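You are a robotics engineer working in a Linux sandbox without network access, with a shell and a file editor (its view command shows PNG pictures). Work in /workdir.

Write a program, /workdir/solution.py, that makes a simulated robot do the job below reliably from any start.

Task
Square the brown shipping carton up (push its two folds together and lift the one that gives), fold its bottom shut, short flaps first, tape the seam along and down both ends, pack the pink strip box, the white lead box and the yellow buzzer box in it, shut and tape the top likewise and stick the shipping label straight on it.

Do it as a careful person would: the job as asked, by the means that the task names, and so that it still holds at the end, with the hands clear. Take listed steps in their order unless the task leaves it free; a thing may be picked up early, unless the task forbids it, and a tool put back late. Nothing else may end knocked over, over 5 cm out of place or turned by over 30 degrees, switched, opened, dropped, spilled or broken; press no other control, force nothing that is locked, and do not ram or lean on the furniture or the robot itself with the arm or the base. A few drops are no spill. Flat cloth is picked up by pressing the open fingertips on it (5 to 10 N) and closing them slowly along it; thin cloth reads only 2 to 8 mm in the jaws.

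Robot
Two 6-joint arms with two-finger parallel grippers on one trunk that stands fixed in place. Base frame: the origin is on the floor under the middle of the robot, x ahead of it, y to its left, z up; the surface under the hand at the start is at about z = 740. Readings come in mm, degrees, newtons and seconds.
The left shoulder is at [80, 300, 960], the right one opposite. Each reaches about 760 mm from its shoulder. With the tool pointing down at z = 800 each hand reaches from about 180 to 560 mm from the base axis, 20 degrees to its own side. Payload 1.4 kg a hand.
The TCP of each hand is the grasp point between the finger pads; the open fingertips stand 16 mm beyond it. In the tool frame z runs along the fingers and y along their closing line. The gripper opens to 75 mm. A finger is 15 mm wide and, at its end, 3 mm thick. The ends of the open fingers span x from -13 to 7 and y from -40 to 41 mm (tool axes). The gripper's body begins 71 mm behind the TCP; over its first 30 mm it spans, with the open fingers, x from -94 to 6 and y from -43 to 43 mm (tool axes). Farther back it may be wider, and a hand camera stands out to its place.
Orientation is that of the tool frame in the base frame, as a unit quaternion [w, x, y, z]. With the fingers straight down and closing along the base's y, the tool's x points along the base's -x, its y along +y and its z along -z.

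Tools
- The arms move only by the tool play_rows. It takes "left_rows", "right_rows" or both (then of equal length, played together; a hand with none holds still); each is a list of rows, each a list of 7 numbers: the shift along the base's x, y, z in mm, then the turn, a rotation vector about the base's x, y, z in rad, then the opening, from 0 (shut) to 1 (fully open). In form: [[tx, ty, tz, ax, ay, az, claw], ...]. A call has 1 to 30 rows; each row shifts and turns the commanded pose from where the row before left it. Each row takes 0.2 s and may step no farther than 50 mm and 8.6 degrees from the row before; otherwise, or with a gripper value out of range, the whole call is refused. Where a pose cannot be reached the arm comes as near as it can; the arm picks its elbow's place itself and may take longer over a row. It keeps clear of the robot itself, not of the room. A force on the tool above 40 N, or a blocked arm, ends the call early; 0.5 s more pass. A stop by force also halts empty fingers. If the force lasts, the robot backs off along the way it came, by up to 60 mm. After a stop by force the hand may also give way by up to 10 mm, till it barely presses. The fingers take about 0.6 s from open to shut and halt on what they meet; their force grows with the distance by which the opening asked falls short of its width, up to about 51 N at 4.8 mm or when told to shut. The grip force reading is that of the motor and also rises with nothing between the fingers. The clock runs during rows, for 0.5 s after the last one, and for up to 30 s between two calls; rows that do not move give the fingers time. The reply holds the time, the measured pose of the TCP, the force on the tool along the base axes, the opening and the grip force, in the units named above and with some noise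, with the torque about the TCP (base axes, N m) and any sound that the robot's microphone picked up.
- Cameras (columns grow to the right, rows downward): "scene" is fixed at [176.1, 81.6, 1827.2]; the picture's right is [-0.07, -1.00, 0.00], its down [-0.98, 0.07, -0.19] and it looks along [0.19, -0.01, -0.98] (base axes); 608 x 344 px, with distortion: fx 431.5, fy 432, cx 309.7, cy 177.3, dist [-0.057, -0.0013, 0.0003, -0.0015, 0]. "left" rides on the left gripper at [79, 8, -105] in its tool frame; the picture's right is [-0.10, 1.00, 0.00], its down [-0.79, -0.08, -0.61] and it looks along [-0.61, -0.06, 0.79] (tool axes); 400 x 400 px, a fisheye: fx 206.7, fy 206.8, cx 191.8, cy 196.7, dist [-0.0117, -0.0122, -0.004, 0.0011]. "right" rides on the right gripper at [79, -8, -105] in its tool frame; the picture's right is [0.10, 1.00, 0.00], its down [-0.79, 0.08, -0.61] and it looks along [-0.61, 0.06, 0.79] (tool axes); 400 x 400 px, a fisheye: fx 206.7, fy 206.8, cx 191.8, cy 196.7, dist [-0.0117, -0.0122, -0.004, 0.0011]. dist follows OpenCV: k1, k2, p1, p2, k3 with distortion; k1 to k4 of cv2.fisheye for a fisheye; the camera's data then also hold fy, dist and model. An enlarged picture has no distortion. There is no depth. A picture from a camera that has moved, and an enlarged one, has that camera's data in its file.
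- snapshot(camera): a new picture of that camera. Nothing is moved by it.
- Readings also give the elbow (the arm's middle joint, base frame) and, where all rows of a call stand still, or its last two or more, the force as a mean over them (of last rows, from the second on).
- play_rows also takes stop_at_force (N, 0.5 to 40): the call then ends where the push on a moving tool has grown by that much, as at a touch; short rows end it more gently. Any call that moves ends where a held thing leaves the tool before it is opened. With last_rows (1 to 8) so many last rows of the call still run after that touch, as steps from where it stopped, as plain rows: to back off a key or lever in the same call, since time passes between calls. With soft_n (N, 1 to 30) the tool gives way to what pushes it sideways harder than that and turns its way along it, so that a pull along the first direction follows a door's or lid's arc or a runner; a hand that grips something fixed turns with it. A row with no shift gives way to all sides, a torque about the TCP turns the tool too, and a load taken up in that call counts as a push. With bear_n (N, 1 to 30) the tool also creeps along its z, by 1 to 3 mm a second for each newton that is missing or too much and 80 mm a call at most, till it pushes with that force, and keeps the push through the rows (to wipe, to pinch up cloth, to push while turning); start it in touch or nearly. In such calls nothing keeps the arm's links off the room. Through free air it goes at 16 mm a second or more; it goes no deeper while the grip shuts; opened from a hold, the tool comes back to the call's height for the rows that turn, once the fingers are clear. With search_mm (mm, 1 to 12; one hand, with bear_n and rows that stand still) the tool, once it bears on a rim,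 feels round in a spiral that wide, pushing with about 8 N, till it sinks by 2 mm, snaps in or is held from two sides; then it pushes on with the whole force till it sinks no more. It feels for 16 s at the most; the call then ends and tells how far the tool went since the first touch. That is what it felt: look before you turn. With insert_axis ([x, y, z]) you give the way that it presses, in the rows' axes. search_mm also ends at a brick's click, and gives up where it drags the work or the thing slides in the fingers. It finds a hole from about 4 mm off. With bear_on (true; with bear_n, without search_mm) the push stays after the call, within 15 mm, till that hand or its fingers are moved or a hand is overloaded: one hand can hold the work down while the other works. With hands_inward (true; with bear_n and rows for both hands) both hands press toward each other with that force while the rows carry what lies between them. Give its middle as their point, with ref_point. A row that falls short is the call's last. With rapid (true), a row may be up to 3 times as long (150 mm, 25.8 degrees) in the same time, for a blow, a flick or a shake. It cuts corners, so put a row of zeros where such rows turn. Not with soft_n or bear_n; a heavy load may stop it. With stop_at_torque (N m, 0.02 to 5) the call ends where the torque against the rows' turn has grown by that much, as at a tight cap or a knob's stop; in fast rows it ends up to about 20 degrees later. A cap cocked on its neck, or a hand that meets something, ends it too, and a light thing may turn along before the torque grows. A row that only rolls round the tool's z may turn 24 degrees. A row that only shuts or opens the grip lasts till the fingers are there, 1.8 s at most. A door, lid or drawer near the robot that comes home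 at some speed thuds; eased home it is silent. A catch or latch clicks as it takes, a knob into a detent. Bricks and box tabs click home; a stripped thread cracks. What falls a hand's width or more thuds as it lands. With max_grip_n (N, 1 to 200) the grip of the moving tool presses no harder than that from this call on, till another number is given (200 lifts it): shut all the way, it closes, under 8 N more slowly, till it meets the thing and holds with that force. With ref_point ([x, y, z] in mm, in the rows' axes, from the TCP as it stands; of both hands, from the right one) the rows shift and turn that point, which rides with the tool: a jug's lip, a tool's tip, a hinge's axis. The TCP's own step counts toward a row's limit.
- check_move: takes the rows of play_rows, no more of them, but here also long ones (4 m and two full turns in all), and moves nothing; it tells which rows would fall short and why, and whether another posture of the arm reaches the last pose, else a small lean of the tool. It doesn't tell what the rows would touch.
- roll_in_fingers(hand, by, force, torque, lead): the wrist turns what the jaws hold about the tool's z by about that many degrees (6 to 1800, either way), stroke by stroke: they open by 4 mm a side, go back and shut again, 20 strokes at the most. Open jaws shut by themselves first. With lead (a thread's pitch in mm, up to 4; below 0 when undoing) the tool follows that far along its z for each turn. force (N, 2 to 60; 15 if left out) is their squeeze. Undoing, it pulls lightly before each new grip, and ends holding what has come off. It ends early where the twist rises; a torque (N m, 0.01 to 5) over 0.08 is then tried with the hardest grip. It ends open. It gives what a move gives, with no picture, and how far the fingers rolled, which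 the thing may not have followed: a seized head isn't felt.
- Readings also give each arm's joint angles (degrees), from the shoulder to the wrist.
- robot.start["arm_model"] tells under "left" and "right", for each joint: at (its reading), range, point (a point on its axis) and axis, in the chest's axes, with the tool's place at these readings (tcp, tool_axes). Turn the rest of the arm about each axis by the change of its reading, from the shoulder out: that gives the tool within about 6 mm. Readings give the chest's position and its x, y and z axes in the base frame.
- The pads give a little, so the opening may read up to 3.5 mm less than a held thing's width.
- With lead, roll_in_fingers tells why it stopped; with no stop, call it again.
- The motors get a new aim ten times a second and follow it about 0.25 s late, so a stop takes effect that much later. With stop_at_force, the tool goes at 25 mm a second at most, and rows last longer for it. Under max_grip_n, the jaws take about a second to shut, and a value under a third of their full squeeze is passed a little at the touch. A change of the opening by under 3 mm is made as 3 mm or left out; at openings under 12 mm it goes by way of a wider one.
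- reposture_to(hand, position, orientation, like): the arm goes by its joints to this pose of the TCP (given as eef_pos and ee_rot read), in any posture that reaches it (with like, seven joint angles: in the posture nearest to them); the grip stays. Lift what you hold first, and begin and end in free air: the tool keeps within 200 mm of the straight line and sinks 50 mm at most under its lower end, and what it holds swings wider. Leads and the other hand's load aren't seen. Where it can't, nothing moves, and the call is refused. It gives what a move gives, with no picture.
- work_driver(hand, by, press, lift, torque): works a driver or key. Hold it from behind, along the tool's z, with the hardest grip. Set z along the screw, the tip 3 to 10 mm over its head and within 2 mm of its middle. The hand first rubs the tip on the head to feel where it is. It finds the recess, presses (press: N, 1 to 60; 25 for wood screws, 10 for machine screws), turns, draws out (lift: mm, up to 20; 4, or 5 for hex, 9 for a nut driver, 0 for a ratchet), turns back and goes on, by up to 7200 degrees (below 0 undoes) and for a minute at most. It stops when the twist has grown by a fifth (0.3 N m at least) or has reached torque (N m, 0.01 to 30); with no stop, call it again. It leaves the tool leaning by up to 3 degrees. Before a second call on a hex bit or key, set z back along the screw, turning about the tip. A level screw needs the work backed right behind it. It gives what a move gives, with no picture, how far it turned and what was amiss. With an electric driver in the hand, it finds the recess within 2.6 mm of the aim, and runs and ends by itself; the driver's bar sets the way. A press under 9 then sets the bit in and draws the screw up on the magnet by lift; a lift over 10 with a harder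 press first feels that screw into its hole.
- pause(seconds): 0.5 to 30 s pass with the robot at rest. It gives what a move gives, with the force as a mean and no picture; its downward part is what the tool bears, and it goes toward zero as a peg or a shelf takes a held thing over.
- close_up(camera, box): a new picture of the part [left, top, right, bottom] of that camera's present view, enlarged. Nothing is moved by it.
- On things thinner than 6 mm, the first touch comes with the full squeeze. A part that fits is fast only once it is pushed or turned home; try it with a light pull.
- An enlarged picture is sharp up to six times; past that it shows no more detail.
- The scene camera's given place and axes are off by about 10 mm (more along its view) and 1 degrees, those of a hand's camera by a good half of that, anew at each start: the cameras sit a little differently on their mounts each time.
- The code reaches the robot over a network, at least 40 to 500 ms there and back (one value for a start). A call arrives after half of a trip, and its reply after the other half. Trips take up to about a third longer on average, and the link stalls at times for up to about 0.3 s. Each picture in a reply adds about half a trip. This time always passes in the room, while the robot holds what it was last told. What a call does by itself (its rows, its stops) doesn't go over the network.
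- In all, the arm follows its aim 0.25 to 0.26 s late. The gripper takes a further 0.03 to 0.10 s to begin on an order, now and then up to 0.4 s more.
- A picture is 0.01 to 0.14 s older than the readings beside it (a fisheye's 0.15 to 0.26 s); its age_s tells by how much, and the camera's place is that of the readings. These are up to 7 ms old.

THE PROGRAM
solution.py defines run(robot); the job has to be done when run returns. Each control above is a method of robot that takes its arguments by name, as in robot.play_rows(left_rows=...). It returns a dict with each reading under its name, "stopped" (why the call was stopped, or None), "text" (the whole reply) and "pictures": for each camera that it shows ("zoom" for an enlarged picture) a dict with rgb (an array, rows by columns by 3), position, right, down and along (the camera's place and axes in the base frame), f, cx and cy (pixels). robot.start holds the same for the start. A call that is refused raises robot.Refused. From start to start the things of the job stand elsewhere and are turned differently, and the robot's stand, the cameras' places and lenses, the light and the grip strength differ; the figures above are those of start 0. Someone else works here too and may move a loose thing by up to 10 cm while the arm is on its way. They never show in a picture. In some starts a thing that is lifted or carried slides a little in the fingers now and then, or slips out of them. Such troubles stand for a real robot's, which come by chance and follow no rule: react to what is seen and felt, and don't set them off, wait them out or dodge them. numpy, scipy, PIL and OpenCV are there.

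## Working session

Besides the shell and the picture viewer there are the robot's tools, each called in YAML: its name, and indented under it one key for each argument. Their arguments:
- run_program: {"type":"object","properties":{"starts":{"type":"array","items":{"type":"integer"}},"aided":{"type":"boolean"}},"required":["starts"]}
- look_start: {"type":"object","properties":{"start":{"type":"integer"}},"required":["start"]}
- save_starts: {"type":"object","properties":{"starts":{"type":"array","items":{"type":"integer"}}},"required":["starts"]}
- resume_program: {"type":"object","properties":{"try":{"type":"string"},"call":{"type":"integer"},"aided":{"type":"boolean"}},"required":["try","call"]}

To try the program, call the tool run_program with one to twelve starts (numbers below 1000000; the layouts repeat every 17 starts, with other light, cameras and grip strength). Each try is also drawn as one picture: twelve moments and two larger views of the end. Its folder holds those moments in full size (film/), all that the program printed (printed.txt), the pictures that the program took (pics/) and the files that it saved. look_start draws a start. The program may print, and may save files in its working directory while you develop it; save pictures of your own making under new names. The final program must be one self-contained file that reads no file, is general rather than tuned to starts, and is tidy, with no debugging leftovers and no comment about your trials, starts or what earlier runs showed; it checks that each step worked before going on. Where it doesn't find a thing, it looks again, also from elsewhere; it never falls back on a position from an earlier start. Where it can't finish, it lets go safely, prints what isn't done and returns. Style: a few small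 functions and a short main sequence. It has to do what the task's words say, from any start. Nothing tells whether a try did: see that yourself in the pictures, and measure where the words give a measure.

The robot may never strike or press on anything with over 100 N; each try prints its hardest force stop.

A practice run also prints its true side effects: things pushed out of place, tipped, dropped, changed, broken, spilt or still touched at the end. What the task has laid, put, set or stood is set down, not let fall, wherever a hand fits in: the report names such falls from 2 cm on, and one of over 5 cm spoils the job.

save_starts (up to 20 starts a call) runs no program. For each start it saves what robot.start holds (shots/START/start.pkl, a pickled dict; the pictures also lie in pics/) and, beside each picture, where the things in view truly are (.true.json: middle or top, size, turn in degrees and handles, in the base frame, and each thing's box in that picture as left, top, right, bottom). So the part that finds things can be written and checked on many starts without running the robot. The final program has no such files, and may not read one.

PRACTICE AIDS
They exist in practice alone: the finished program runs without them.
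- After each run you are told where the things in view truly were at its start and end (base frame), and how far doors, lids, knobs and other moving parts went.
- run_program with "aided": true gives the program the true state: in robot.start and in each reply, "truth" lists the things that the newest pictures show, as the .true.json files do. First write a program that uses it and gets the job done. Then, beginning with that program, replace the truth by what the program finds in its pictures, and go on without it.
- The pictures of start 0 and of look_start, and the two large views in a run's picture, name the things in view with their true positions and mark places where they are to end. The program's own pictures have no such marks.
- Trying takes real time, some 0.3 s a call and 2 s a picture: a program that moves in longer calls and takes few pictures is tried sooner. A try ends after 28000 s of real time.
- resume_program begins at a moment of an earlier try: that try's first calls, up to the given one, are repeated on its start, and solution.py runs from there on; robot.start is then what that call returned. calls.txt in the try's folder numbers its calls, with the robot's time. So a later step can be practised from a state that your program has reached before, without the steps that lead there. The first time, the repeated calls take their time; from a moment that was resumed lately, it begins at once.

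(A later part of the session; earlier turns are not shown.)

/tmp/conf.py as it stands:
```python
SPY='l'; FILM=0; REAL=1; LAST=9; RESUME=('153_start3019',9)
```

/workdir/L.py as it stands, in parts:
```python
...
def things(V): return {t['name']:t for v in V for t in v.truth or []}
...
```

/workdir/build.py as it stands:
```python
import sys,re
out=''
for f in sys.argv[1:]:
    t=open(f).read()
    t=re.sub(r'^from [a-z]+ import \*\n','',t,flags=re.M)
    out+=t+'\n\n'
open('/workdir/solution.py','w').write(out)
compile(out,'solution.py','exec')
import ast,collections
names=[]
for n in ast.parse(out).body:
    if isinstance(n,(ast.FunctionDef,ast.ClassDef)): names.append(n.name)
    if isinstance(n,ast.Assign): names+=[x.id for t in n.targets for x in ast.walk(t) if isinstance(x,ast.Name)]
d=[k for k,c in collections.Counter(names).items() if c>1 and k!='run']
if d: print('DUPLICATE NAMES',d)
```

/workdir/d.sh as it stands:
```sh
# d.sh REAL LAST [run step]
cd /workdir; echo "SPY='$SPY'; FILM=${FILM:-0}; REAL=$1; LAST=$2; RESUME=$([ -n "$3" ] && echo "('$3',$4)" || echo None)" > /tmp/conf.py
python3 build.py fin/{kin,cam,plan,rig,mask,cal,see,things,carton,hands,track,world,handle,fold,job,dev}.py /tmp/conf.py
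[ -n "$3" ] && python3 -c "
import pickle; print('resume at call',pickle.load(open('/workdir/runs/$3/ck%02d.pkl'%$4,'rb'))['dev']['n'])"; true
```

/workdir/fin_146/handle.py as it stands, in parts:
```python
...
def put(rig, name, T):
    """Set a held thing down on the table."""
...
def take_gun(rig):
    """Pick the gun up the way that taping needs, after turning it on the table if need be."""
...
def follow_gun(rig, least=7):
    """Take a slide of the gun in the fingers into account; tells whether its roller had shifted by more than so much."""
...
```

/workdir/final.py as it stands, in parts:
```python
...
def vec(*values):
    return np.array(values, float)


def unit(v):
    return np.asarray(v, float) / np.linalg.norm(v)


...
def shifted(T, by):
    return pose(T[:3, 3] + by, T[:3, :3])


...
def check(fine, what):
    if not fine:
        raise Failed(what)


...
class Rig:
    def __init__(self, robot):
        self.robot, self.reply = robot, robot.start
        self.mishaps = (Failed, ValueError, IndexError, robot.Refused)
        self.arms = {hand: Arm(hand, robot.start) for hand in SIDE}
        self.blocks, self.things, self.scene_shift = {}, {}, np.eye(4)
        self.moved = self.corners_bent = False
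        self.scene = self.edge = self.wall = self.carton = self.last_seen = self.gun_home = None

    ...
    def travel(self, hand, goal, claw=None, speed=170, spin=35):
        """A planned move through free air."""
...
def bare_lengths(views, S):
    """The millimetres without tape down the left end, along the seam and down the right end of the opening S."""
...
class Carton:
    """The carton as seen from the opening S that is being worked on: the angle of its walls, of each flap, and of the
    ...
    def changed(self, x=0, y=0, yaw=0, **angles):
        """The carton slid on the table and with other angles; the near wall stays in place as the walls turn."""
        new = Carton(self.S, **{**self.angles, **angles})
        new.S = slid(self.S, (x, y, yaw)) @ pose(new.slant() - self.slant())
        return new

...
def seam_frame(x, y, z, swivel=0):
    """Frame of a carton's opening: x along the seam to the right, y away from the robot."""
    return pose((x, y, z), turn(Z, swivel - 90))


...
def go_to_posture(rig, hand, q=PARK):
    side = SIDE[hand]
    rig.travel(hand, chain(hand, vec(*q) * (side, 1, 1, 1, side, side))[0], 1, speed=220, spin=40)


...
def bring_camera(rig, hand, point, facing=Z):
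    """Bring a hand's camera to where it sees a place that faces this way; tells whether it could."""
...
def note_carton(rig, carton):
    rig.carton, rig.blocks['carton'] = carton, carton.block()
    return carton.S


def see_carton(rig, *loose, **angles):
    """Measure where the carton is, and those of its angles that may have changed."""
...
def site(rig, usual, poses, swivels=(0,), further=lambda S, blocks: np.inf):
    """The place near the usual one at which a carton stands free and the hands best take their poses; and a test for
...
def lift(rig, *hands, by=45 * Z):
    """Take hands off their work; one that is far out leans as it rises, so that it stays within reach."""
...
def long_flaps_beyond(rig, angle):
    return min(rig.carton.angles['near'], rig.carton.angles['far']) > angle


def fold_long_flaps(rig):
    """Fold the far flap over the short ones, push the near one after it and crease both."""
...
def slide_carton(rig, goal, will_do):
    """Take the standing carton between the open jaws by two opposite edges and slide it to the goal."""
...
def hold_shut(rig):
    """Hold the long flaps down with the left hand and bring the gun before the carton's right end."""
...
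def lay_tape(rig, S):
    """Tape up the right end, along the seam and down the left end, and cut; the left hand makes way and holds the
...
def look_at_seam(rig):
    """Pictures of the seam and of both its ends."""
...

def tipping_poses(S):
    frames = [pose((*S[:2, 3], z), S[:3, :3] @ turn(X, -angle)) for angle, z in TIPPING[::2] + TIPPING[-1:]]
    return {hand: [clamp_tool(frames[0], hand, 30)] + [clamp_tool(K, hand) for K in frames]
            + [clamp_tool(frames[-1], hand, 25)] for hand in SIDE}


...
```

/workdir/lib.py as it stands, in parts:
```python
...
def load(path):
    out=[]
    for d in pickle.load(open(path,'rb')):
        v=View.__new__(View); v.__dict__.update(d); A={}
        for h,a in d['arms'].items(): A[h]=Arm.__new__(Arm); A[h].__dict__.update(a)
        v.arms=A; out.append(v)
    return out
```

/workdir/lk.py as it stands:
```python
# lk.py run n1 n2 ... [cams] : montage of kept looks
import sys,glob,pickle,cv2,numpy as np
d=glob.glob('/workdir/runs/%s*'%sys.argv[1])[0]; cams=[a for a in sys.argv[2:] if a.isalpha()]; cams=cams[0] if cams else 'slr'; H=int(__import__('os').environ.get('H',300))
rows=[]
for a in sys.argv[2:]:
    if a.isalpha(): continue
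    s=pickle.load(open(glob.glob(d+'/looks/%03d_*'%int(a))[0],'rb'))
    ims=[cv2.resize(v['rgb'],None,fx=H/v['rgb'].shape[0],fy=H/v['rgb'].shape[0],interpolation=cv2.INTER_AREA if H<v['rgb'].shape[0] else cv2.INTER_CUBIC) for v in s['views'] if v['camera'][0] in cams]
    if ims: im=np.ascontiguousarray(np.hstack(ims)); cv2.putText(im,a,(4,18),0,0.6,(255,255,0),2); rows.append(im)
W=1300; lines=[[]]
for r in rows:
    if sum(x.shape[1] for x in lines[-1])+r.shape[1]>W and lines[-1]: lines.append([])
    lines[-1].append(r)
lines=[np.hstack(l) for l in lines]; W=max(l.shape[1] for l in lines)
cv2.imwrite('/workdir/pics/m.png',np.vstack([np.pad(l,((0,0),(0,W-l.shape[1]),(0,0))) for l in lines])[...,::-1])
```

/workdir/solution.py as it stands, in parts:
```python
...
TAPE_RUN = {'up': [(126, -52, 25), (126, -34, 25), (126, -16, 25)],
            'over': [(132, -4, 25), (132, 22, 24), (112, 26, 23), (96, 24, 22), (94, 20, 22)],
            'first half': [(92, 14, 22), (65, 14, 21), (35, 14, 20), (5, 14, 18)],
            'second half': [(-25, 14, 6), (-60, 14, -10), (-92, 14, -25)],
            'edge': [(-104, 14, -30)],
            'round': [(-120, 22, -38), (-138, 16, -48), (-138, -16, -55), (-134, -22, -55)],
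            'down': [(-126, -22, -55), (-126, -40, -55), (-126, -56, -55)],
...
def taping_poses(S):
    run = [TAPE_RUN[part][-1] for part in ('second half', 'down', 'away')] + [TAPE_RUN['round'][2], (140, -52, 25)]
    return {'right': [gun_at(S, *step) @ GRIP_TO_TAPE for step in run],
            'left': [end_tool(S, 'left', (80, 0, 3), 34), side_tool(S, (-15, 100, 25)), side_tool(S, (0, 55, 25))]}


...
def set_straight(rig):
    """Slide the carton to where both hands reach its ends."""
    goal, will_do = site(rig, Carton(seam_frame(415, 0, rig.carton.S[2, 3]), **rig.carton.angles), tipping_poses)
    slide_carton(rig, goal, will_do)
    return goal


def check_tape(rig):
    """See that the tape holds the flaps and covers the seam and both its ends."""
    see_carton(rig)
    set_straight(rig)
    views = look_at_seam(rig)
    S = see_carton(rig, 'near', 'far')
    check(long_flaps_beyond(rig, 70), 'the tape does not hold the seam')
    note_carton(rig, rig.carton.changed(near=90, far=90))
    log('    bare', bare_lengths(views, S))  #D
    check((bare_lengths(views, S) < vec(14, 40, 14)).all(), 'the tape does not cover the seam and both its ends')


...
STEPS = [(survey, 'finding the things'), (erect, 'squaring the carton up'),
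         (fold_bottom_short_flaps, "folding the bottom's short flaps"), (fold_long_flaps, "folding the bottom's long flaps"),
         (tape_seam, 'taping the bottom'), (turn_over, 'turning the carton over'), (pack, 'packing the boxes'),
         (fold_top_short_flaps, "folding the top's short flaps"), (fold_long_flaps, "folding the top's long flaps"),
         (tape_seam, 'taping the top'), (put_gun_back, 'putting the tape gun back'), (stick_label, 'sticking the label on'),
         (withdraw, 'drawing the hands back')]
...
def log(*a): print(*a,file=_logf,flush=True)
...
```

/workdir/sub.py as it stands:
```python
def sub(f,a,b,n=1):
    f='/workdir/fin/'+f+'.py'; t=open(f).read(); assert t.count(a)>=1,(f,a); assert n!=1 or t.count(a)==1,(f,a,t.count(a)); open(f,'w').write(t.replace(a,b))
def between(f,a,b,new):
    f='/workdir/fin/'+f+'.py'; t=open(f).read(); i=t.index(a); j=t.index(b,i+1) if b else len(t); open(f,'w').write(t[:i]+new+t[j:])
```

resume_program:
  try: "153_start3019"
  call: 771
  aided: true

```text
start 3019: the program ran to its end; ended at 1222 s after 237 calls; force stops 0; side effects: none; picture: runs/154_start3019/film.png
truly, at the start (base frame, mm): brown shipping carton middle [445.0, 8.0, 742.0], turned -76.0 degrees; pink strip box middle [524.0, 225.0, 758.0], turned -31.0 degrees; brown shipping carton inside top [401.0, -2.0, 818.0], turned -76.0 degrees; white lead box middle [431.0, 377.0, 759.0], turned -73.0 degrees; yellow buzzer box middle [580.0, 341.0, 757.0], turned -178.0 degrees; shipping label middle [695.0, -282.0, 815.0], turned -94.0 degrees; brown shipping carton left bottom flap middle [354.0, 23.0, 748.0], turned to 0.0 degrees (shut 90.0, open 0.0); brown shipping carton front bottom flap middle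 [358.0, -12.0, 742.0], turned to 0.0 degrees (shut 90.0, open 0.0); brown shipping carton back bottom flap middle [394.0, -158.0, 751.0], turned to 0.0 degrees (shut 90.0, open 0.0); brown shipping carton left wall middle [436.0, 43.0, 748.0], turned to 2.0 degrees (shut 90.0, open 0.0); brown shipping carton right bottom flap middle [406.0, -191.0, 744.0], turned to -0.0 degrees (shut 90.0, open 0.0); brown shipping carton back wall middle [480.0, -137.0, 751.0], turned to 178.0 degrees (shut 90.0, open 0.0); brown shipping carton right wall middle [488.0, -172.0, 744.0], turned to 2.0 degrees (shut 90.0, open 0.0); brown shipping carton left top flap middle [519.0, 63.0, 748.0], turned to 0.0 degrees (shut 90.0, open 0.0); brown shipping carton front top flap middle [531.0, 29.0, 742.0], turned to 0.0 degrees (shut 90.0, open 0.0); brown shipping carton back top flap middle [566.0, -116.0, 751.0], turned to 0.0 degrees (shut 90.0, open 0.0)
truly, at the end (base frame, mm): brown shipping carton middle [501.0, -19.0, 792.0], turned -92.0 degrees; shipping label middle [695.0, -282.0, 815.0], turned -94.0 degrees; brown shipping carton left top flap middle [428.0, 54.0, 839.0], turned to 89.9 degrees (shut 90.0, open 0.0); brown shipping carton right top flap middle [421.0, -93.0, 839.0], turned to 89.9 degrees (shut 90.0, open 0.0); brown shipping carton left wall middle [427.0, 92.0, 792.0], turned to 87.5 degrees (shut 90.0, open 0.0); brown shipping carton right wall middle [421.0, -131.0, 792.0], turned to 87.5 degrees (shut 90.0, open 0.0); brown shipping carton front top flap middle [463.0, -18.0, 843.0], turned to 90.2 degrees (shut 90.0, open 0.0); brown shipping carton back top flap middle [386.0, -22.0, 843.0], turned to 90.0 degrees (shut 90.0, open 0.0);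 brown shipping carton back wall middle [348.0, -21.0, 792.0], turned to 92.5 degrees (shut 90.0, open 0.0); red tape gun middle [438.0, -450.0, 769.0], turned 30.0 degrees; leaflet middle [756.0, 35.0, 873.0], turned -94.0 degrees; label feeder middle [721.0, -284.0, 777.0], turned -94.0 degrees
truly, parts that move: brown shipping carton left bottom flap turns from 90 (shut) to 0 (open) degrees: 0 at the start, 0 to 114 on the way, 89.7 at the end; brown shipping carton front bottom flap turns from 90 (shut) to 0 (open) degrees: 0 at the start, -1.8 to 90.3 on the way, 90 at the end; brown shipping carton back bottom flap turns from 90 (shut) to 0 (open) degrees: 0 at the start, -7.3 to 90.3 on the way, 90 at the end; brown shipping carton left wall turns from 90 (shut) to 0 (open) degrees: 2 at the start, 2 to 116.5 on the way, 87.5 at the end; brown shipping carton right bottom flap turns from 90 (shut) to 0 (open) degrees: -0 at the start, -0 to 118.9 on the way, 89.7 at the end; brown shipping carton back wall turns from 90 (shut) to 0 (open) degrees: 178 at the start, 63.5 to 178 on the way, 92.5 at the end; brown shipping carton right wall turns from 90 (shut) to 0 (open) degrees: 2 at the start, 2 to 116.5 on the way, 87.5 at the end; brown shipping carton left top flap turns from 90 (shut) to 0 (open) degrees: 0 at the start, -2.2 to 122.8 on the way, 89.9 at the end
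```

```bash
cd /workdir; grep "spy\|bare\|roller\|sits\|MISHAP" runs/154_start3019/log.txt | cut -c1-130; python3 - <<'E'
import pickle,glob,cv2,numpy as np
fs=sorted(glob.glob('runs/154_start3019/looks/*spy*'))[:10]
ims=[]
for f in fs:
    s=pickle.load(open(f,'rb'))
    im=np.ascontiguousarray(np.vstack([cv2.resize(s['views'][0]['rgb'],(300,170),interpolation=cv2.INTER_AREA),cv2.resize(s['views'][1]['rgb'][:300],(300,225))])); cv2.putText(im,f[-11:-8],(4,18),0,0.6,(255,255,0),2); ims.append(im)
cv2.imwrite('pics/m.png',np.vstack([np.hstack(ims[:5]),np.hstack(ims[5:])])[...,::-1])
E
```

```text
    gun sits [ 0.6  0.  -5.2] 1.0
     ready roller [157.4   6.2 -27. ] F [-0.5  0.1 -1.3] w 21.8 grip off [-2.3 -5.4  3.9]
     up roller [126.1   0.2 -19. ] F [ 3.5  0.2 -7.5] w 21.8 
     over roller [91.8  0.8 20.2] F [ 4.   1.6 -3.9] w 21.8 
     first half roller [ 8.8  3.  13.9] F [3.4 2.4 1.5] w 21.8 grip off [-2.5 -4.   4.2]
     second half roller [-90.9   2.3  14.1] F [ 3.  -2.1  0.9] w 21.8 
     spy 74 edge [-101.9   -0.4   12.2]
     edge roller [-101.9   -0.4   14.1] F [ 1.9 -2.8  1.5] w 21.8 
     spy 75 round [-125.9   -0.8   16.8]
     spy 76 round [-139.4   -1.5   14.5]
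     spy 77 round [-138.4    0.3  -16.8]
     spy 78 round [-132.8    0.5  -20.2]
     round roller [-132.8    0.5  -18.2] F [-0.6 -0.8 -1.5] w 21.8 
     spy 79 down [-125.    -0.9  -25.1]
     spy 80 down [-125.     0.4  -39.6]
     spy 81 down [-125.9    1.   -58. ]
     down roller [-126.2    1.   -56. ] F [-5.6 -0.9 -2.3] w 21.8 grip off [-2.  -2.1  5.5]
     spy 83 cut [-128.6    6.5  -52.9]
     cut roller [-131.1    6.5  -50.9] F [-5.3  3.8 -2.8] w 21.8 
     spy 84 away [-155.     1.2  -69.9]
     away roller [-155.3    1.2  -67.9] F [ 3.  -3.2 -2.6] w 21.8 
    bare [np.int64(0), np.int64(0), np.int64(0)]
```

View /workdir/pics/m.png

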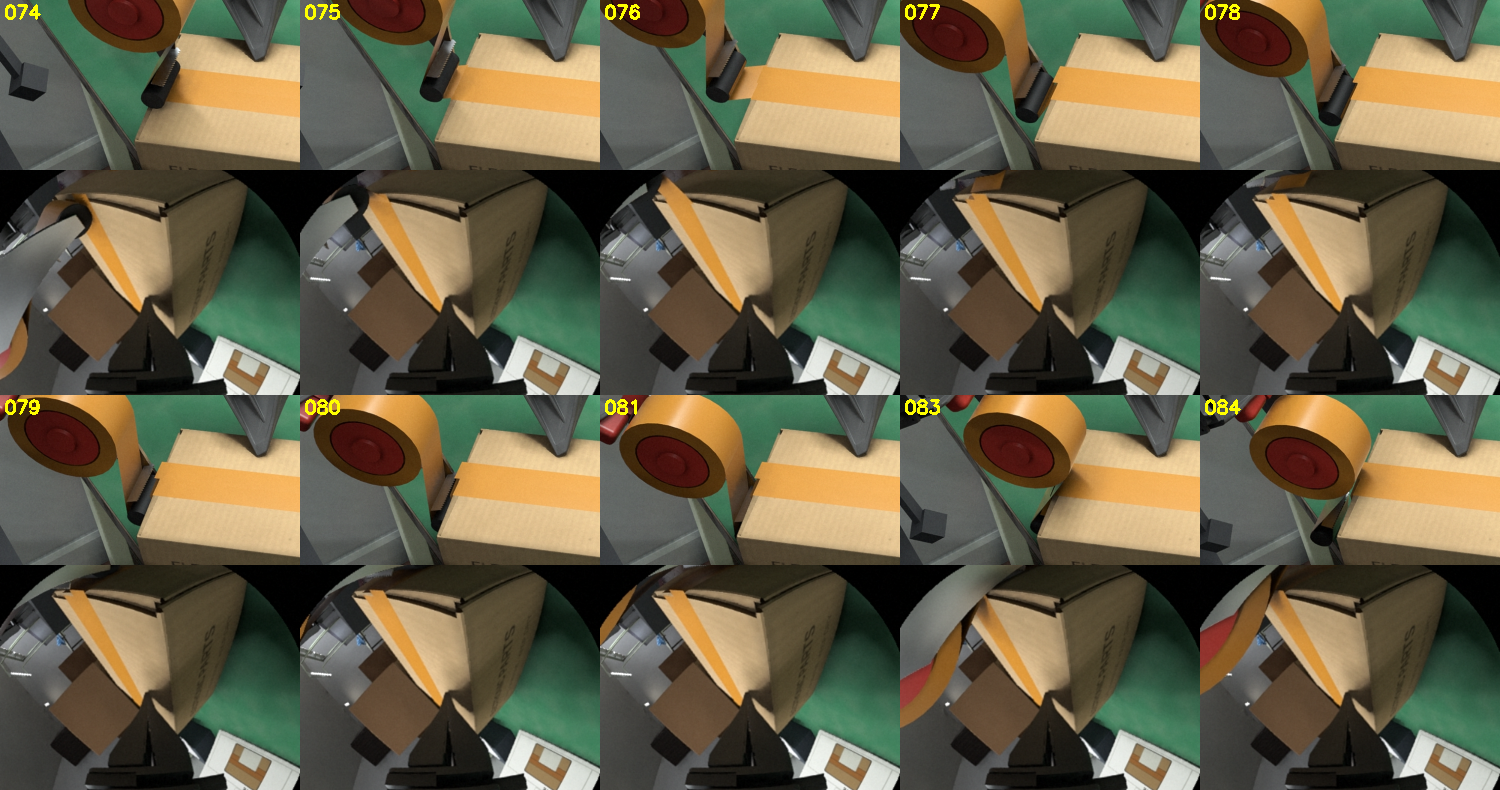

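```bash
cd /workdir && python3 - <<'E'
from sub import *
sub('job',"""            'edge': [(-104, 14, -30)],
            'round': [(-120, 22, -38), (-138, 16, -48),""","""            'edge': [(-100, 14, -30)],
            'round': [(-102, 23, -33), (-120, 24, -40), (-138, 16, -48),""")
sub('job',"[TAPE_RUN['round'][2], (140","[TAPE_RUN['round'][-2], (140")
E
bash d.sh 1 10 153_start3019 9; cat >> solution.py <<'E'
STEPS[10]=STEPS[9]
E
```

```text
resume at call 771
```

resume_program:
  try: "153_start3019"
  call: 771
  aided: true

```text
start 3019: the program ran to its end; ended at 1607 s after 558 calls; force stops 0; side effects: none; picture: runs/155_start3019/film.png
truly, at the start (base frame, mm): brown shipping carton middle [445.0, 8.0, 742.0], turned -76.0 degrees; pink strip box middle [524.0, 225.0, 758.0], turned -31.0 degrees; brown shipping carton inside top [401.0, -2.0, 818.0], turned -76.0 degrees; white lead box middle [431.0, 377.0, 759.0], turned -73.0 degrees; yellow buzzer box middle [580.0, 341.0, 757.0], turned -178.0 degrees; shipping label middle [695.0, -282.0, 815.0], turned -94.0 degrees; brown shipping carton left bottom flap middle [354.0, 23.0, 748.0], turned to 0.0 degrees (shut 90.0, open 0.0); brown shipping carton front bottom flap middle [358.0, -12.0, 742.0], turned to 0.0 degrees (shut 90.0, open 0.0); brown shipping carton back bottom flap middle [394.0, -158.0, 751.0], turned to 0.0 degrees (shut 90.0, open 0.0); brown shipping carton left wall middle [436.0, 43.0, 748.0], turned to 2.0 degrees (shut 90.0, open 0.0); brown shipping carton right bottom flap middle [406.0, -191.0, 744.0], turned to -0.0 degrees (shut 90.0, open 0.0); brown shipping carton back wall middle [480.0, -137.0, 751.0], turned to 178.0 degrees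 (shut 90.0, open 0.0); brown shipping carton right wall middle [488.0, -172.0, 744.0], turned to 2.0 degrees (shut 90.0, open 0.0); brown shipping carton left top flap middle [519.0, 63.0, 748.0], turned to 0.0 degrees (shut 90.0, open 0.0); brown shipping carton front top flap middle [531.0, 29.0, 742.0], turned to 0.0 degrees (shut 90.0, open 0.0); brown shipping carton back top flap middle [566.0, -116.0, 751.0], turned to 0.0 degrees (shut 90.0, open 0.0)
truly, at the end (base frame, mm): brown shipping carton middle [498.0, -19.0, 792.0], turned -92.0 degrees; shipping label middle [695.0, -282.0, 815.0], turned -94.0 degrees; brown shipping carton left top flap middle [426.0, 55.0, 839.0], turned to 89.9 degrees (shut 90.0, open 0.0); brown shipping carton right top flap middle [417.0, -92.0, 839.0], turned to 89.9 degrees (shut 90.0, open 0.0); brown shipping carton left wall middle [425.0, 93.0, 792.0], turned to 87.5 degrees (shut 90.0, open 0.0); brown shipping carton right wall middle [417.0, -131.0, 792.0], turned to 87.5 degrees (shut 90.0, open 0.0); brown shipping carton front top flap middle [460.0, -17.0, 843.0], turned to 90.2 degrees (shut 90.0, open 0.0); brown shipping carton back top flap middle [383.0, -20.0, 843.0], turned to 90.1 degrees (shut 90.0, open 0.0); brown shipping carton back wall middle [344.0, -19.0, 792.0], turned to 92.5 degrees (shut 90.0, open 0.0); red tape gun middle [427.0, -444.0, 769.0], turned 30.0 degrees; leaflet middle [756.0, 35.0, 873.0], turned -94.0 degrees; label feeder middle [721.0, -284.0, 777.0], turned -94.0 degrees
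truly, parts that move: brown shipping carton left bottom flap turns from 90 (shut) to 0 (open) degrees: 0 at the start, 0 to 89.7 on the way, 89.7 at the end; brown shipping carton front bottom flap turns from 90 (shut) to 0 (open) degrees: 0 at the start, 0 to 89.9 on the way, 89.9 at the end; brown shipping carton back bottom flap turns from 90 (shut) to 0 (open) degrees: 0 at the start, 0 to 90 on the way, 90 at the end; brown shipping carton left wall turns from 90 (shut) to 0 (open) degrees: 2 at the start, 2 to 87.5 on the way, 87.5 at the end; brown shipping carton right bottom flap turns from 90 (shut) to 0 (open) degrees: -0 at the start, -0 to 89.7 on the way, 89.7 at the end; brown shipping carton back wall turns from 90 (shut) to 0 (open) degrees: 178 at the start, 92.5 to 178 on the way, 92.5 at the end; brown shipping carton right wall turns from 90 (shut) to 0 (open) degrees: 2 at the start, 2 to 87.5 on the way, 87.5 at the end; brown shipping carton left top flap turns from 90 (shut) to 0 (open) degrees: 0 at the start, 0 to 90 on the way, 89.9 at the end
```

```bash
cd /workdir; grep "tip \(over\|ast\|pre\|lev\)\|bare\|edge roller\|down roller\|sits\|MISHAP\|DONE\|FAIL\|CRASH" runs/155_start3019/log.txt | cut -c1-110; n=$(ls runs/155_start3019/looks | grep seam | cut -c1-3 | tr '\n' ' '); H=280 python3 lk.py 155_start3019 $n lr
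```

```text
    tip over [-80.   1.  65.] roll -0 F [ 4. -0.  0.] 
    tip astride [-91.   1.  18.] roll -1 F [-2.  0. 10.] 
    tip pressed [-90.   0.   6.] roll -0 F [-3.  2. 21.] 
    tip level [-88.  -4.   5.] roll -1 F [-3. -1. 21.] 
    gun sits [-0.9  0.  -9.4] 1.8
     edge roller [-101.6    0.3   14.2] F [ 2.7 -1.8  1. ] w 21.8 
     down roller [-125.9   -0.8  -54.7] F [-7.1 -0.3 -1.4] w 21.8 grip off [-0.8 -2.6  8.3]
MISHAP the carton is not as it should be call 937 
    tip over [-80.   1.  16.] roll 0 F [ 4. -0.  0.] 
    tip astride [-90.   4.   5.] roll 0 F [-3.  1. 11.] 
    tip pressed [-89.   0.   7.] roll -1 F [-4.  3. 20.] 
    tip level [-90.  -8.   5.] roll -1 F [-1.  1. 19.] 
    gun sits [ -2.3   0.  -11.2] 2.3
     edge roller [-101.9   -0.    14. ] F [ 2.5 -3.9  0.8] w 21.8 
     down roller [-125.5   -0.4  -54. ] F [-6.4 -2.1 -0.5] w 21.8 grip off [-0.1 -2.   6.1]
    bare [np.int64(0), np.int64(0), np.int64(0)]
    tip over [-80.   0.  15.] roll -0 F [ 1.  0. -3.] 
    tip astride [-88.  -1.   5.] roll -1 F [-2.  3. 14.] 
    tip pressed [-87.  -2.   6.] roll -1 F [-3.  3. 24.] 
    tip level [-87.  -4.   6.] roll -1 F [-4.  0. 21.] 
    gun sits [-0.4 -0.  -6.8] 1.1
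     edge roller [-95.8  -0.8  14.1] F [ 3.  -2.4  2.1] w 21.8 
     down roller [-126.2   -0.9  -53.4] F [-5.9 -1.2 -1.7] w 21.8 grip off [-0.4 -2.7  6.9]
    bare [np.int64(0), np.int64(0), np.int64(0)]
DONE t1606
```

View /workdir/pics/m.png

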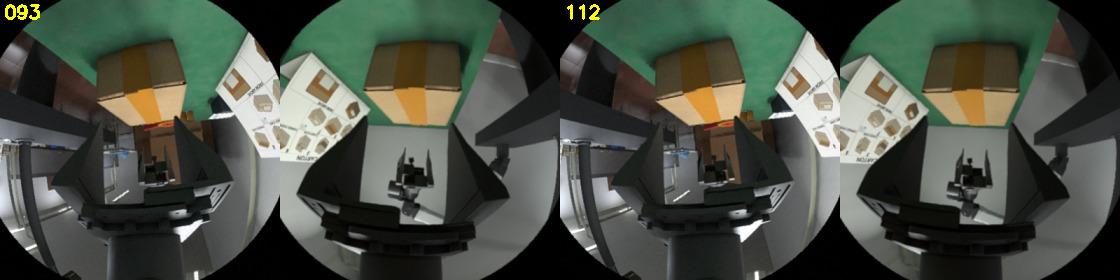

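```bash
cd /workdir && grep -B4 -A3 "MISHAP" runs/155_start3019/log.txt | cut -c1-150; for d in runs/153_start*; do grep -A2 "gun score" $d/log.txt | grep -B1 -A0 "^   #.* s[lr]* \[" | grep fit | sed 's/.*t[0-9]* \(s[lr]*\) .*fit/\1 fit/' | cut -c1-45 | tr '\n' ';'; echo; done; H=300 python3 lk.py 153_start3019 76 s
```

```text
   holds t1134 l at [424.9 -29.5 852.9] err [-2.6  1.3  1.2] 1.4deg F [-0.2  0.6 11.6] w 0.0
    gun score 1.49
   #75 t1162 gun [ 440. -428.] 32 err [ 1.8 -2.8] -0.6 ['r']
   #76 t1162 s [242.1 -83.7 843. ] yaw 43.6 tip 0 w=93 n=90 f=90 l=89 r=89 fit -2.54 | off [-150.7   -1.2] -0.6  tip 0
MISHAP the carton is not as it should be call 937 
   #77 t1177 sr [390.8 -84.2 843. ] yaw 43.2 tip 0 w=93 n=91 f=88 l=93 r=87 fit 0.53 | off [-1.9 -1.7] -1.0  tip 0
    gun score 2.03
   #78 t1177 gun [ 437. -423.] 34 err [-0.9  2.5] 0.8 ['r']
s fit 0.45 | off [-0.7 -0.6] 0.5  tip 0;s fit 0.42 | off [-1.7 -1. ] 0.3  tip 0;
s fit 0.10 | off [-1.7 -6.6] 0.8  tip 0;s fit -0.13 | off [-0.5 -9.7] 2.8  tip 0;sr fit 0.51 | off [-0.7 -1.8] -1.4 r-4 tip 0;sr fit 0.54 | off [-1.6 -1.4] -1.3 r-4 tip 0;
s fit 0.45 | off [-0.1  0.6] -0.6  tip 0;s fit 0.42 | off [0.2 1.6] -0.7  tip 0;
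s fit 0.41 | off [-1.2 -1.2] 0.8  tip 0;s fit 0.38 | off [-1.3 -0.6] 0.7  tip 0;
s fit 0.37 | off [1.3 3.2] 0.0  tip 0;s fit 0.37 | off [0.3 1.9] -0.1  tip 0;
s fit 0.23 | off [1.4 1. ] 0.8  tip 0;s fit 0.29 | off [1.2 0.5] -0.3  tip 0;
s fit 0.30 | off [-1.7  0.4] -0.3  tip 0;s fit 0.35 | off [-1.4 -0.8] -0.6  tip 0;
s fit 0.36 | off [-0.8  0.1] 0.7  tip 0;s fit 0.36 | off [-0.5  0.3] 0.0  tip 0;
```

View /workdir/pics/m.png

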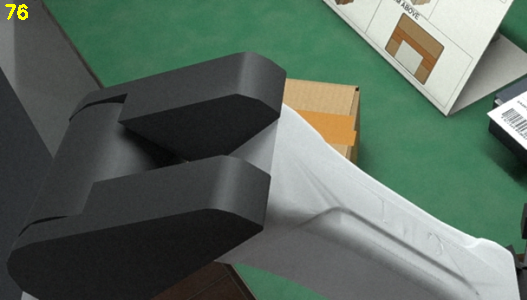

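```bash
cd /workdir && python3 - <<'E'
from sub import *
between('job',"def check_tape(rig):","def tipping_poses(S):",'''def run_tape(rig):
    """Slide the carton to where the gun reaches, lay one strip and put the gun down."""
    fold_long_flaps(rig)
    usual = Carton(seam_frame(390, -80, rig.carton.S[2, 3], 45), **rig.carton.angles)
    slide_carton(rig, *site(rig, usual, taping_poses, (0, -4, 4, -8, 8, -12, 12), gun_room))
    go_to_posture(rig, 'left')
    take_gun(rig)
    lift(rig, 'right', by=90 * Z)
    lay_tape(rig, hold_shut(rig))
    rig.fresh_tape = True
    go_to_posture(rig, 'left')
    lift(rig, 'right', by=150 * Z)
    rig.travel('right', shifted(rig.things['gun'] @ rig.arms['right'].hold, 70 * Z))
    follow_gun(rig, 12)
    put(rig, 'gun', rig.things['gun'])


def tape_seam(rig):
    """Tape the seam that is uppermost; see that the tape holds the flaps and covers the seam and both its ends."""
    if not rig.fresh_tape:
        run_tape(rig)
    bring_camera(rig, 'left', rig.carton.S[:3, 3], unit((0, 1, 2)))
    see_carton(rig)
    set_straight(rig)
    views = look_at_seam(rig)
    S = see_carton(rig, 'near', 'far')
    rig.fresh_tape = False
    check(long_flaps_beyond(rig, 70), 'the tape does not hold the seam')
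    note_carton(rig, rig.carton.changed(near=90, far=90))
    log('    bare', *bare_lengths(views, S))  #D
    check((bare_lengths(views, S) < vec(14, 40, 14)).all(), 'the tape does not cover the seam and both its ends')


''')
sub('rig',"self.moved = self.corners_bent = False","self.moved = self.corners_bent = self.fresh_tape = False")
E
sed -n '/^def let_go/,/^def /p' fin/handle.py | cut -c1-180; python3 strip.py && cp final.py solution.py && wc solution.py && cp final.py final_v3.py && rm -rf fin_v3 && cp -r fin fin_v3
```

```text
def let_go(rig):
    """Put back what the hands carry, open them and draw them back."""
    for hand, arm in rig.arms.items():
        if arm.load in HANDLING and arm.width < arm.least_width:
            T = arm.at() @ inv(arm.hold)
            remember(rig, arm.load, pose((*T[:2, 3], rig.things[arm.load][2, 3]), turn(Z, azimuth_of(T[:3, 0]))))
            arm.carry(None)
        arm.least_width, arm.trim = 0.0, np.zeros(6)
    for hand, arm in sorted(rig.arms.items(), key=lambda item: item[1].load is not None):
        with suppress(*rig.mishaps):
            rig.move({hand: arm.at()}, push={hand: NONE})
            if arm.load is None:
                rig.grip({hand: max(arm.claw, 0.25)}, max_grip_n=200)
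            lift(rig, hand, by=40 * Z - 50 * arm.aim[:3, 2])
        with suppress(*rig.mishaps):
            if arm.load in HANDLING:
                put(rig, arm.load, rig.things[arm.load])
            if arm.load is None:
                arm.carry(None)
                go_to_posture(rig, hand)


def packing_grip(rig, name, B):
undefined set()
2685 lines; over 160: 0 over 140: 0 over 120: 0
  2684  16503 126768 solution.py
```

run_program:
  starts: [4114,4115,4116,4117,4118,4119,4120,4121,4122,4123,4124,4125]

```text
start 4114: the program ran to its end; ended at 1383 s after 1156 calls; force stops 0; side effects: none; picture: runs/156_start4114/film.png
truly, at the start (base frame, mm): brown shipping carton middle [392.0, 86.0, 742.0], turned -87.0 degrees; pink strip box middle [420.0, 270.0, 758.0], turned 171.0 degrees; brown shipping carton inside top [348.0, 84.0, 818.0], turned -87.0 degrees; white lead box middle [317.0, 406.0, 759.0], turned -175.0 degrees; yellow buzzer box middle [477.0, 471.0, 757.0], turned 65.0 degrees; shipping label middle [613.0, -229.0, 815.0], turned -101.0 degrees; brown shipping carton back bottom flap middle [311.0, -68.0, 751.0], turned to 0.0 degrees (shut 90.0, open 0.0); brown shipping carton front bottom flap middle [303.0, 81.0, 742.0], turned to 0.0 degrees (shut 90.0, open 0.0); brown shipping carton left bottom flap middle [306.0, 117.0, 748.0], turned to 0.0 degrees (shut 90.0, open 0.0); brown shipping carton back wall middle [400.0, -64.0, 751.0], turned to 178.0 degrees (shut 90.0, open 0.0); brown shipping carton left wall middle [390.0, 121.0, 748.0], turned to 2.0 degrees (shut 90.0, open 0.0); brown shipping carton back top flap middle [489.0, -59.0, 751.0], turned to 0.0 degrees (shut 90.0, open 0.0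); brown shipping carton front top flap middle [481.0, 91.0, 742.0], turned to 0.0 degrees (shut 90.0, open 0.0); brown shipping carton left top flap middle [475.0, 126.0, 748.0], turned to 0.0 degrees (shut 90.0, open 0.0)
truly, at the end (base frame, mm): brown shipping carton middle [482.0, 41.0, 792.0], turned -86.0 degrees; shipping label middle [374.0, 28.0, 845.0], turned 3.0 degrees; brown shipping carton left top flap middle [401.0, 105.0, 839.0], turned to 89.7 degrees (shut 90.0, open 0.0); brown shipping carton left wall middle [397.0, 143.0, 792.0], turned to 87.5 degrees (shut 90.0, open 0.0); brown shipping carton right top flap middle [410.0, -42.0, 839.0], turned to 89.7 degrees (shut 90.0, open 0.0); red tape gun middle [540.0, -392.0, 769.0], turned -11.0 degrees; brown shipping carton right wall middle [414.0, -80.0, 792.0], turned to 87.5 degrees (shut 90.0, open 0.0); brown shipping carton back top flap middle [367.0, 25.0, 843.0], turned to 90.0 degrees (shut 90.0, open 0.0); brown shipping carton front top flap middle [444.0, 38.0, 843.0], turned to 90.0 degrees (shut 90.0, open 0.0); brown shipping carton back wall middle [329.0, 22.0, 792.0], turned to 92.5 degrees (shut 90.0, open 0.0); label feeder middle [638.0, -234.0, 777.0], turned -101.0 degrees
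truly, parts that move: brown shipping carton back bottom flap turns from 90 (shut) to 0 (open) degrees: 0 at the start, -7.9 to 90.3 on the way, 90 at the end; brown shipping carton front bottom flap turns from 90 (shut) to 0 (open) degrees: 0 at the start, -1.5 to 90.3 on the way, 90 at the end; brown shipping carton left bottom flap turns from 90 (shut) to 0 (open) degrees: 0 at the start, 0 to 115.6 on the way, 89.7 at the end; brown shipping carton back wall turns from 90 (shut) to 0 (open) degrees: 178 at the start, 56 to 178 on the way, 92.5 at the end; brown shipping carton left wall turns from 90 (shut) to 0 (open) degrees: 2 at the start, 2 to 124 on the way, 87.5 at the end; brown shipping carton back top flap turns from 90 (shut) to 0 (open) degrees: 0 at the start, -2 to 90.3 on the way, 90 at the end; brown shipping carton front top flap turns from 90 (shut) to 0 (open) degrees: 0 at the start, -7.7 to 90.3 on the way, 90 at the end; brown shipping carton left top flap turns from 90 (shut) to 0 (open) degrees: 0 at the start, -1.5 to 127.3 on the way, 89.7 at the end

start 4115: the program ran to its end; ended at 1310 s after 1143 calls; force stops 0; side effects: none; picture: runs/156_start4115/film.png
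truly, at the start (base frame, mm): pink strip box middle [407.0, 228.0, 758.0], turned -69.0 degrees; brown shipping carton inside top [370.0, 24.0, 818.0], turned -85.0 degrees; white lead box middle [397.0, 392.0, 759.0], turned -108.0 degrees; yellow buzzer box middle [522.0, 283.0, 757.0], turned -89.0 degrees; shipping label middle [536.0, -283.0, 815.0], turned -85.0 degrees; brown shipping carton back bottom flap middle [338.0, -129.0, 751.0], turned to 0.0 degrees (shut 90.0, open 0.0); brown shipping carton back wall middle [426.0, -122.0, 751.0], turned to 178.0 degrees (shut 90.0, open 0.0); brown shipping carton front bottom flap middle [326.0, 21.0, 742.0], turned to 0.0 degrees (shut 90.0, open 0.0); brown shipping carton left bottom flap middle [327.0, 56.0, 748.0], turned to 0.0 degrees (shut 90.0, open 0.0); brown shipping carton left wall middle [412.0, 63.0, 748.0], turned to 2.0 degrees (shut 90.0, open 0.0); brown shipping carton back top flap middle [515.0, -115.0, 751.0], turned to 0.0 degrees (shut 90.0, open 0.0); brown shipping carton front top flap middle [503.0, 35.0, 742.0], turned to 0.0 degrees (shut 90.0, open 0.0); brown shipping carton left top flap middle [496.0, 69.0, 748.0], turned to 0.0 degrees (shut 90.0, open 0.0); label feeder middle [562.0, -281.0, 777.0], turned -85.0 degrees
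truly, at the end (base frame, mm): brown shipping carton middle [478.0, 21.0, 792.0], turned -89.0 degrees; shipping label middle [374.0, 23.0, 845.0], turned -1.0 degrees; brown shipping carton left top flap middle [402.0, 91.0, 839.0], turned to 89.7 degrees (shut 90.0, open 0.0); brown shipping carton left wall middle [399.0, 129.0, 792.0], turned to 87.5 degrees (shut 90.0, open 0.0); brown shipping carton right top flap middle [401.0, -57.0, 839.0], turned to 89.7 degrees (shut 90.0, open 0.0); brown shipping carton right wall middle [403.0, -95.0, 792.0], turned to 87.5 degrees (shut 90.0, open 0.0); label feeder middle [562.0, -281.0, 777.0], turned -85.0 degrees; red tape gun middle [541.0, -473.0, 769.0], turned -1.0 degrees; brown shipping carton back top flap middle [363.0, 13.0, 843.0], turned to 90.0 degrees (shut 90.0, open 0.0); brown shipping carton front top flap middle [440.0, 21.0, 843.0], turned to 90.0 degrees (shut 90.0, open 0.0); brown shipping carton back wall middle [325.0, 12.0, 792.0], turned to 92.5 degrees (shut 90.0, open 0.0)
truly, parts that move: brown shipping carton back bottom flap turns from 90 (shut) to 0 (open) degrees: 0 at the start, -6.9 to 90.3 on the way, 90 at the end; brown shipping carton back wall turns from 90 (shut) to 0 (open) degrees: 178 at the start, 60.1 to 178 on the way, 92.5 at the end; brown shipping carton front bottom flap turns from 90 (shut) to 0 (open) degrees: 0 at the start, -1.5 to 90.3 on the way, 90 at the end; brown shipping carton left bottom flap turns from 90 (shut) to 0 (open) degrees: 0 at the start, 0 to 118.2 on the way, 89.7 at the end; brown shipping carton left wall turns from 90 (shut) to 0 (open) degrees: 2 at the start, 2 to 119.9 on the way, 87.5 at the end; brown shipping carton back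 top flap turns from 90 (shut) to 0 (open) degrees: 0 at the start, -1.6 to 90.3 on the way, 90 at the end; brown shipping carton front top flap turns from 90 (shut) to 0 (open) degrees: 0 at the start, -7.3 to 90.3 on the way, 90 at the end; brown shipping carton left top flap turns from 90 (shut) to 0 (open) degrees: 0 at the start, -1.6 to 123.5 on the way, 89.7 at the end

start 4116: the program ran to its end; ended at 1611 s after 1170 calls; force stops 0; side effects: none; picture: runs/156_start4116/film.png
truly, at the start (base frame, mm): pink strip box middle [428.0, 278.0, 758.0], turned 28.0 degrees; brown shipping carton inside top [414.0, -21.0, 818.0], turned -72.0 degrees; white lead box middle [602.0, 291.0, 759.0], turned 30.0 degrees; yellow buzzer box middle [696.0, 48.0, 757.0], turned 9.0 degrees; shipping label middle [652.0, -299.0, 815.0], turned -115.0 degrees; brown shipping carton front bottom flap middle [372.0, -35.0, 742.0], turned to 0.0 degrees (shut 90.0, open 0.0); brown shipping carton back bottom flap middle [418.0, -178.0, 751.0], turned to 0.0 degrees (shut 90.0, open 0.0); brown shipping carton left bottom flap middle [365.0, 0.0, 748.0], turned to 0.0 degrees (shut 90.0, open 0.0); brown shipping carton back wall middle [502.0, -150.0, 751.0], turned to 178.0 degrees (shut 90.0, open 0.0); brown shipping carton left wall middle [446.0, 26.0, 748.0], turned to 2.0 degrees (shut 90.0, open 0.0); brown shipping carton left top flap middle [527.0, 52.0, 748.0], turned to 0.0 degrees (shut 90.0, open 0.0); brown shipping carton front top flap middle [541.0, 19.0, 742.0], turned to 0.0 degrees (shut 90.0, open 0.0); brown shipping carton back top flap middle [587.0, -123.0, 751.0], turned to 0.0 degrees (shut 90.0, open 0.0)
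truly, at the end (base frame, mm): brown shipping carton middle [506.0, -19.0, 792.0], turned -92.0 degrees; shipping label middle [402.0, -15.0, 845.0], turned -3.0 degrees; brown shipping carton right top flap middle [425.0, -93.0, 839.0], turned to 89.7 degrees (shut 90.0, open 0.0); brown shipping carton right wall middle [424.0, -131.0, 792.0], turned to 87.5 degrees (shut 90.0, open 0.0); brown shipping carton left top flap middle [434.0, 54.0, 839.0], turned to 89.7 degrees (shut 90.0, open 0.0); brown shipping carton left wall middle [434.0, 93.0, 792.0], turned to 87.5 degrees (shut 90.0, open 0.0); brown shipping carton back top flap middle [390.0, -21.0, 843.0], turned to 90.0 degrees (shut 90.0, open 0.0); brown shipping carton back wall middle [352.0, -19.0, 792.0], turned to 92.5 degrees (shut 90.0, open 0.0); brown shipping carton front top flap middle [468.0, -18.0, 843.0], turned to 90.0 degrees (shut 90.0, open 0.0)
truly, parts that move: brown shipping carton front bottom flap turns from 90 (shut) to 0 (open) degrees: 0 at the start, -1.5 to 90.3 on the way, 90 at the end; brown shipping carton back bottom flap turns from 90 (shut) to 0 (open) degrees: 0 at the start, -7 to 90.3 on the way, 90 at the end; brown shipping carton left bottom flap turns from 90 (shut) to 0 (open) degrees: 0 at the start, 0 to 116.3 on the way, 89.7 at the end; brown shipping carton back wall turns from 90 (shut) to 0 (open) degrees: 178 at the start, 62.2 to 178 on the way, 92.5 at the end; brown shipping carton left wall turns from 90 (shut) to 0 (open) degrees: 2 at the start, 2 to 117.8 on the way, 87.5 at the end; brown shipping carton left top flap turns from 90 (shut) to 0 (open) degrees: 0 at the start, -1.4 to 120.5 on the way, 89.7 at the end; brown shipping carton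 front top flap turns from 90 (shut) to 0 (open) degrees: 0 at the start, -7.2 to 90.3 on the way, 90 at the end; brown shipping carton back top flap turns from 90 (shut) to 0 (open) degrees: 0 at the start, -2.1 to 90.3 on the way, 90 at the end

start 4117: the program ran to its end; ended at 1272 s after 1117 calls; force stops 0; side effects: none; picture: runs/156_start4117/film.png
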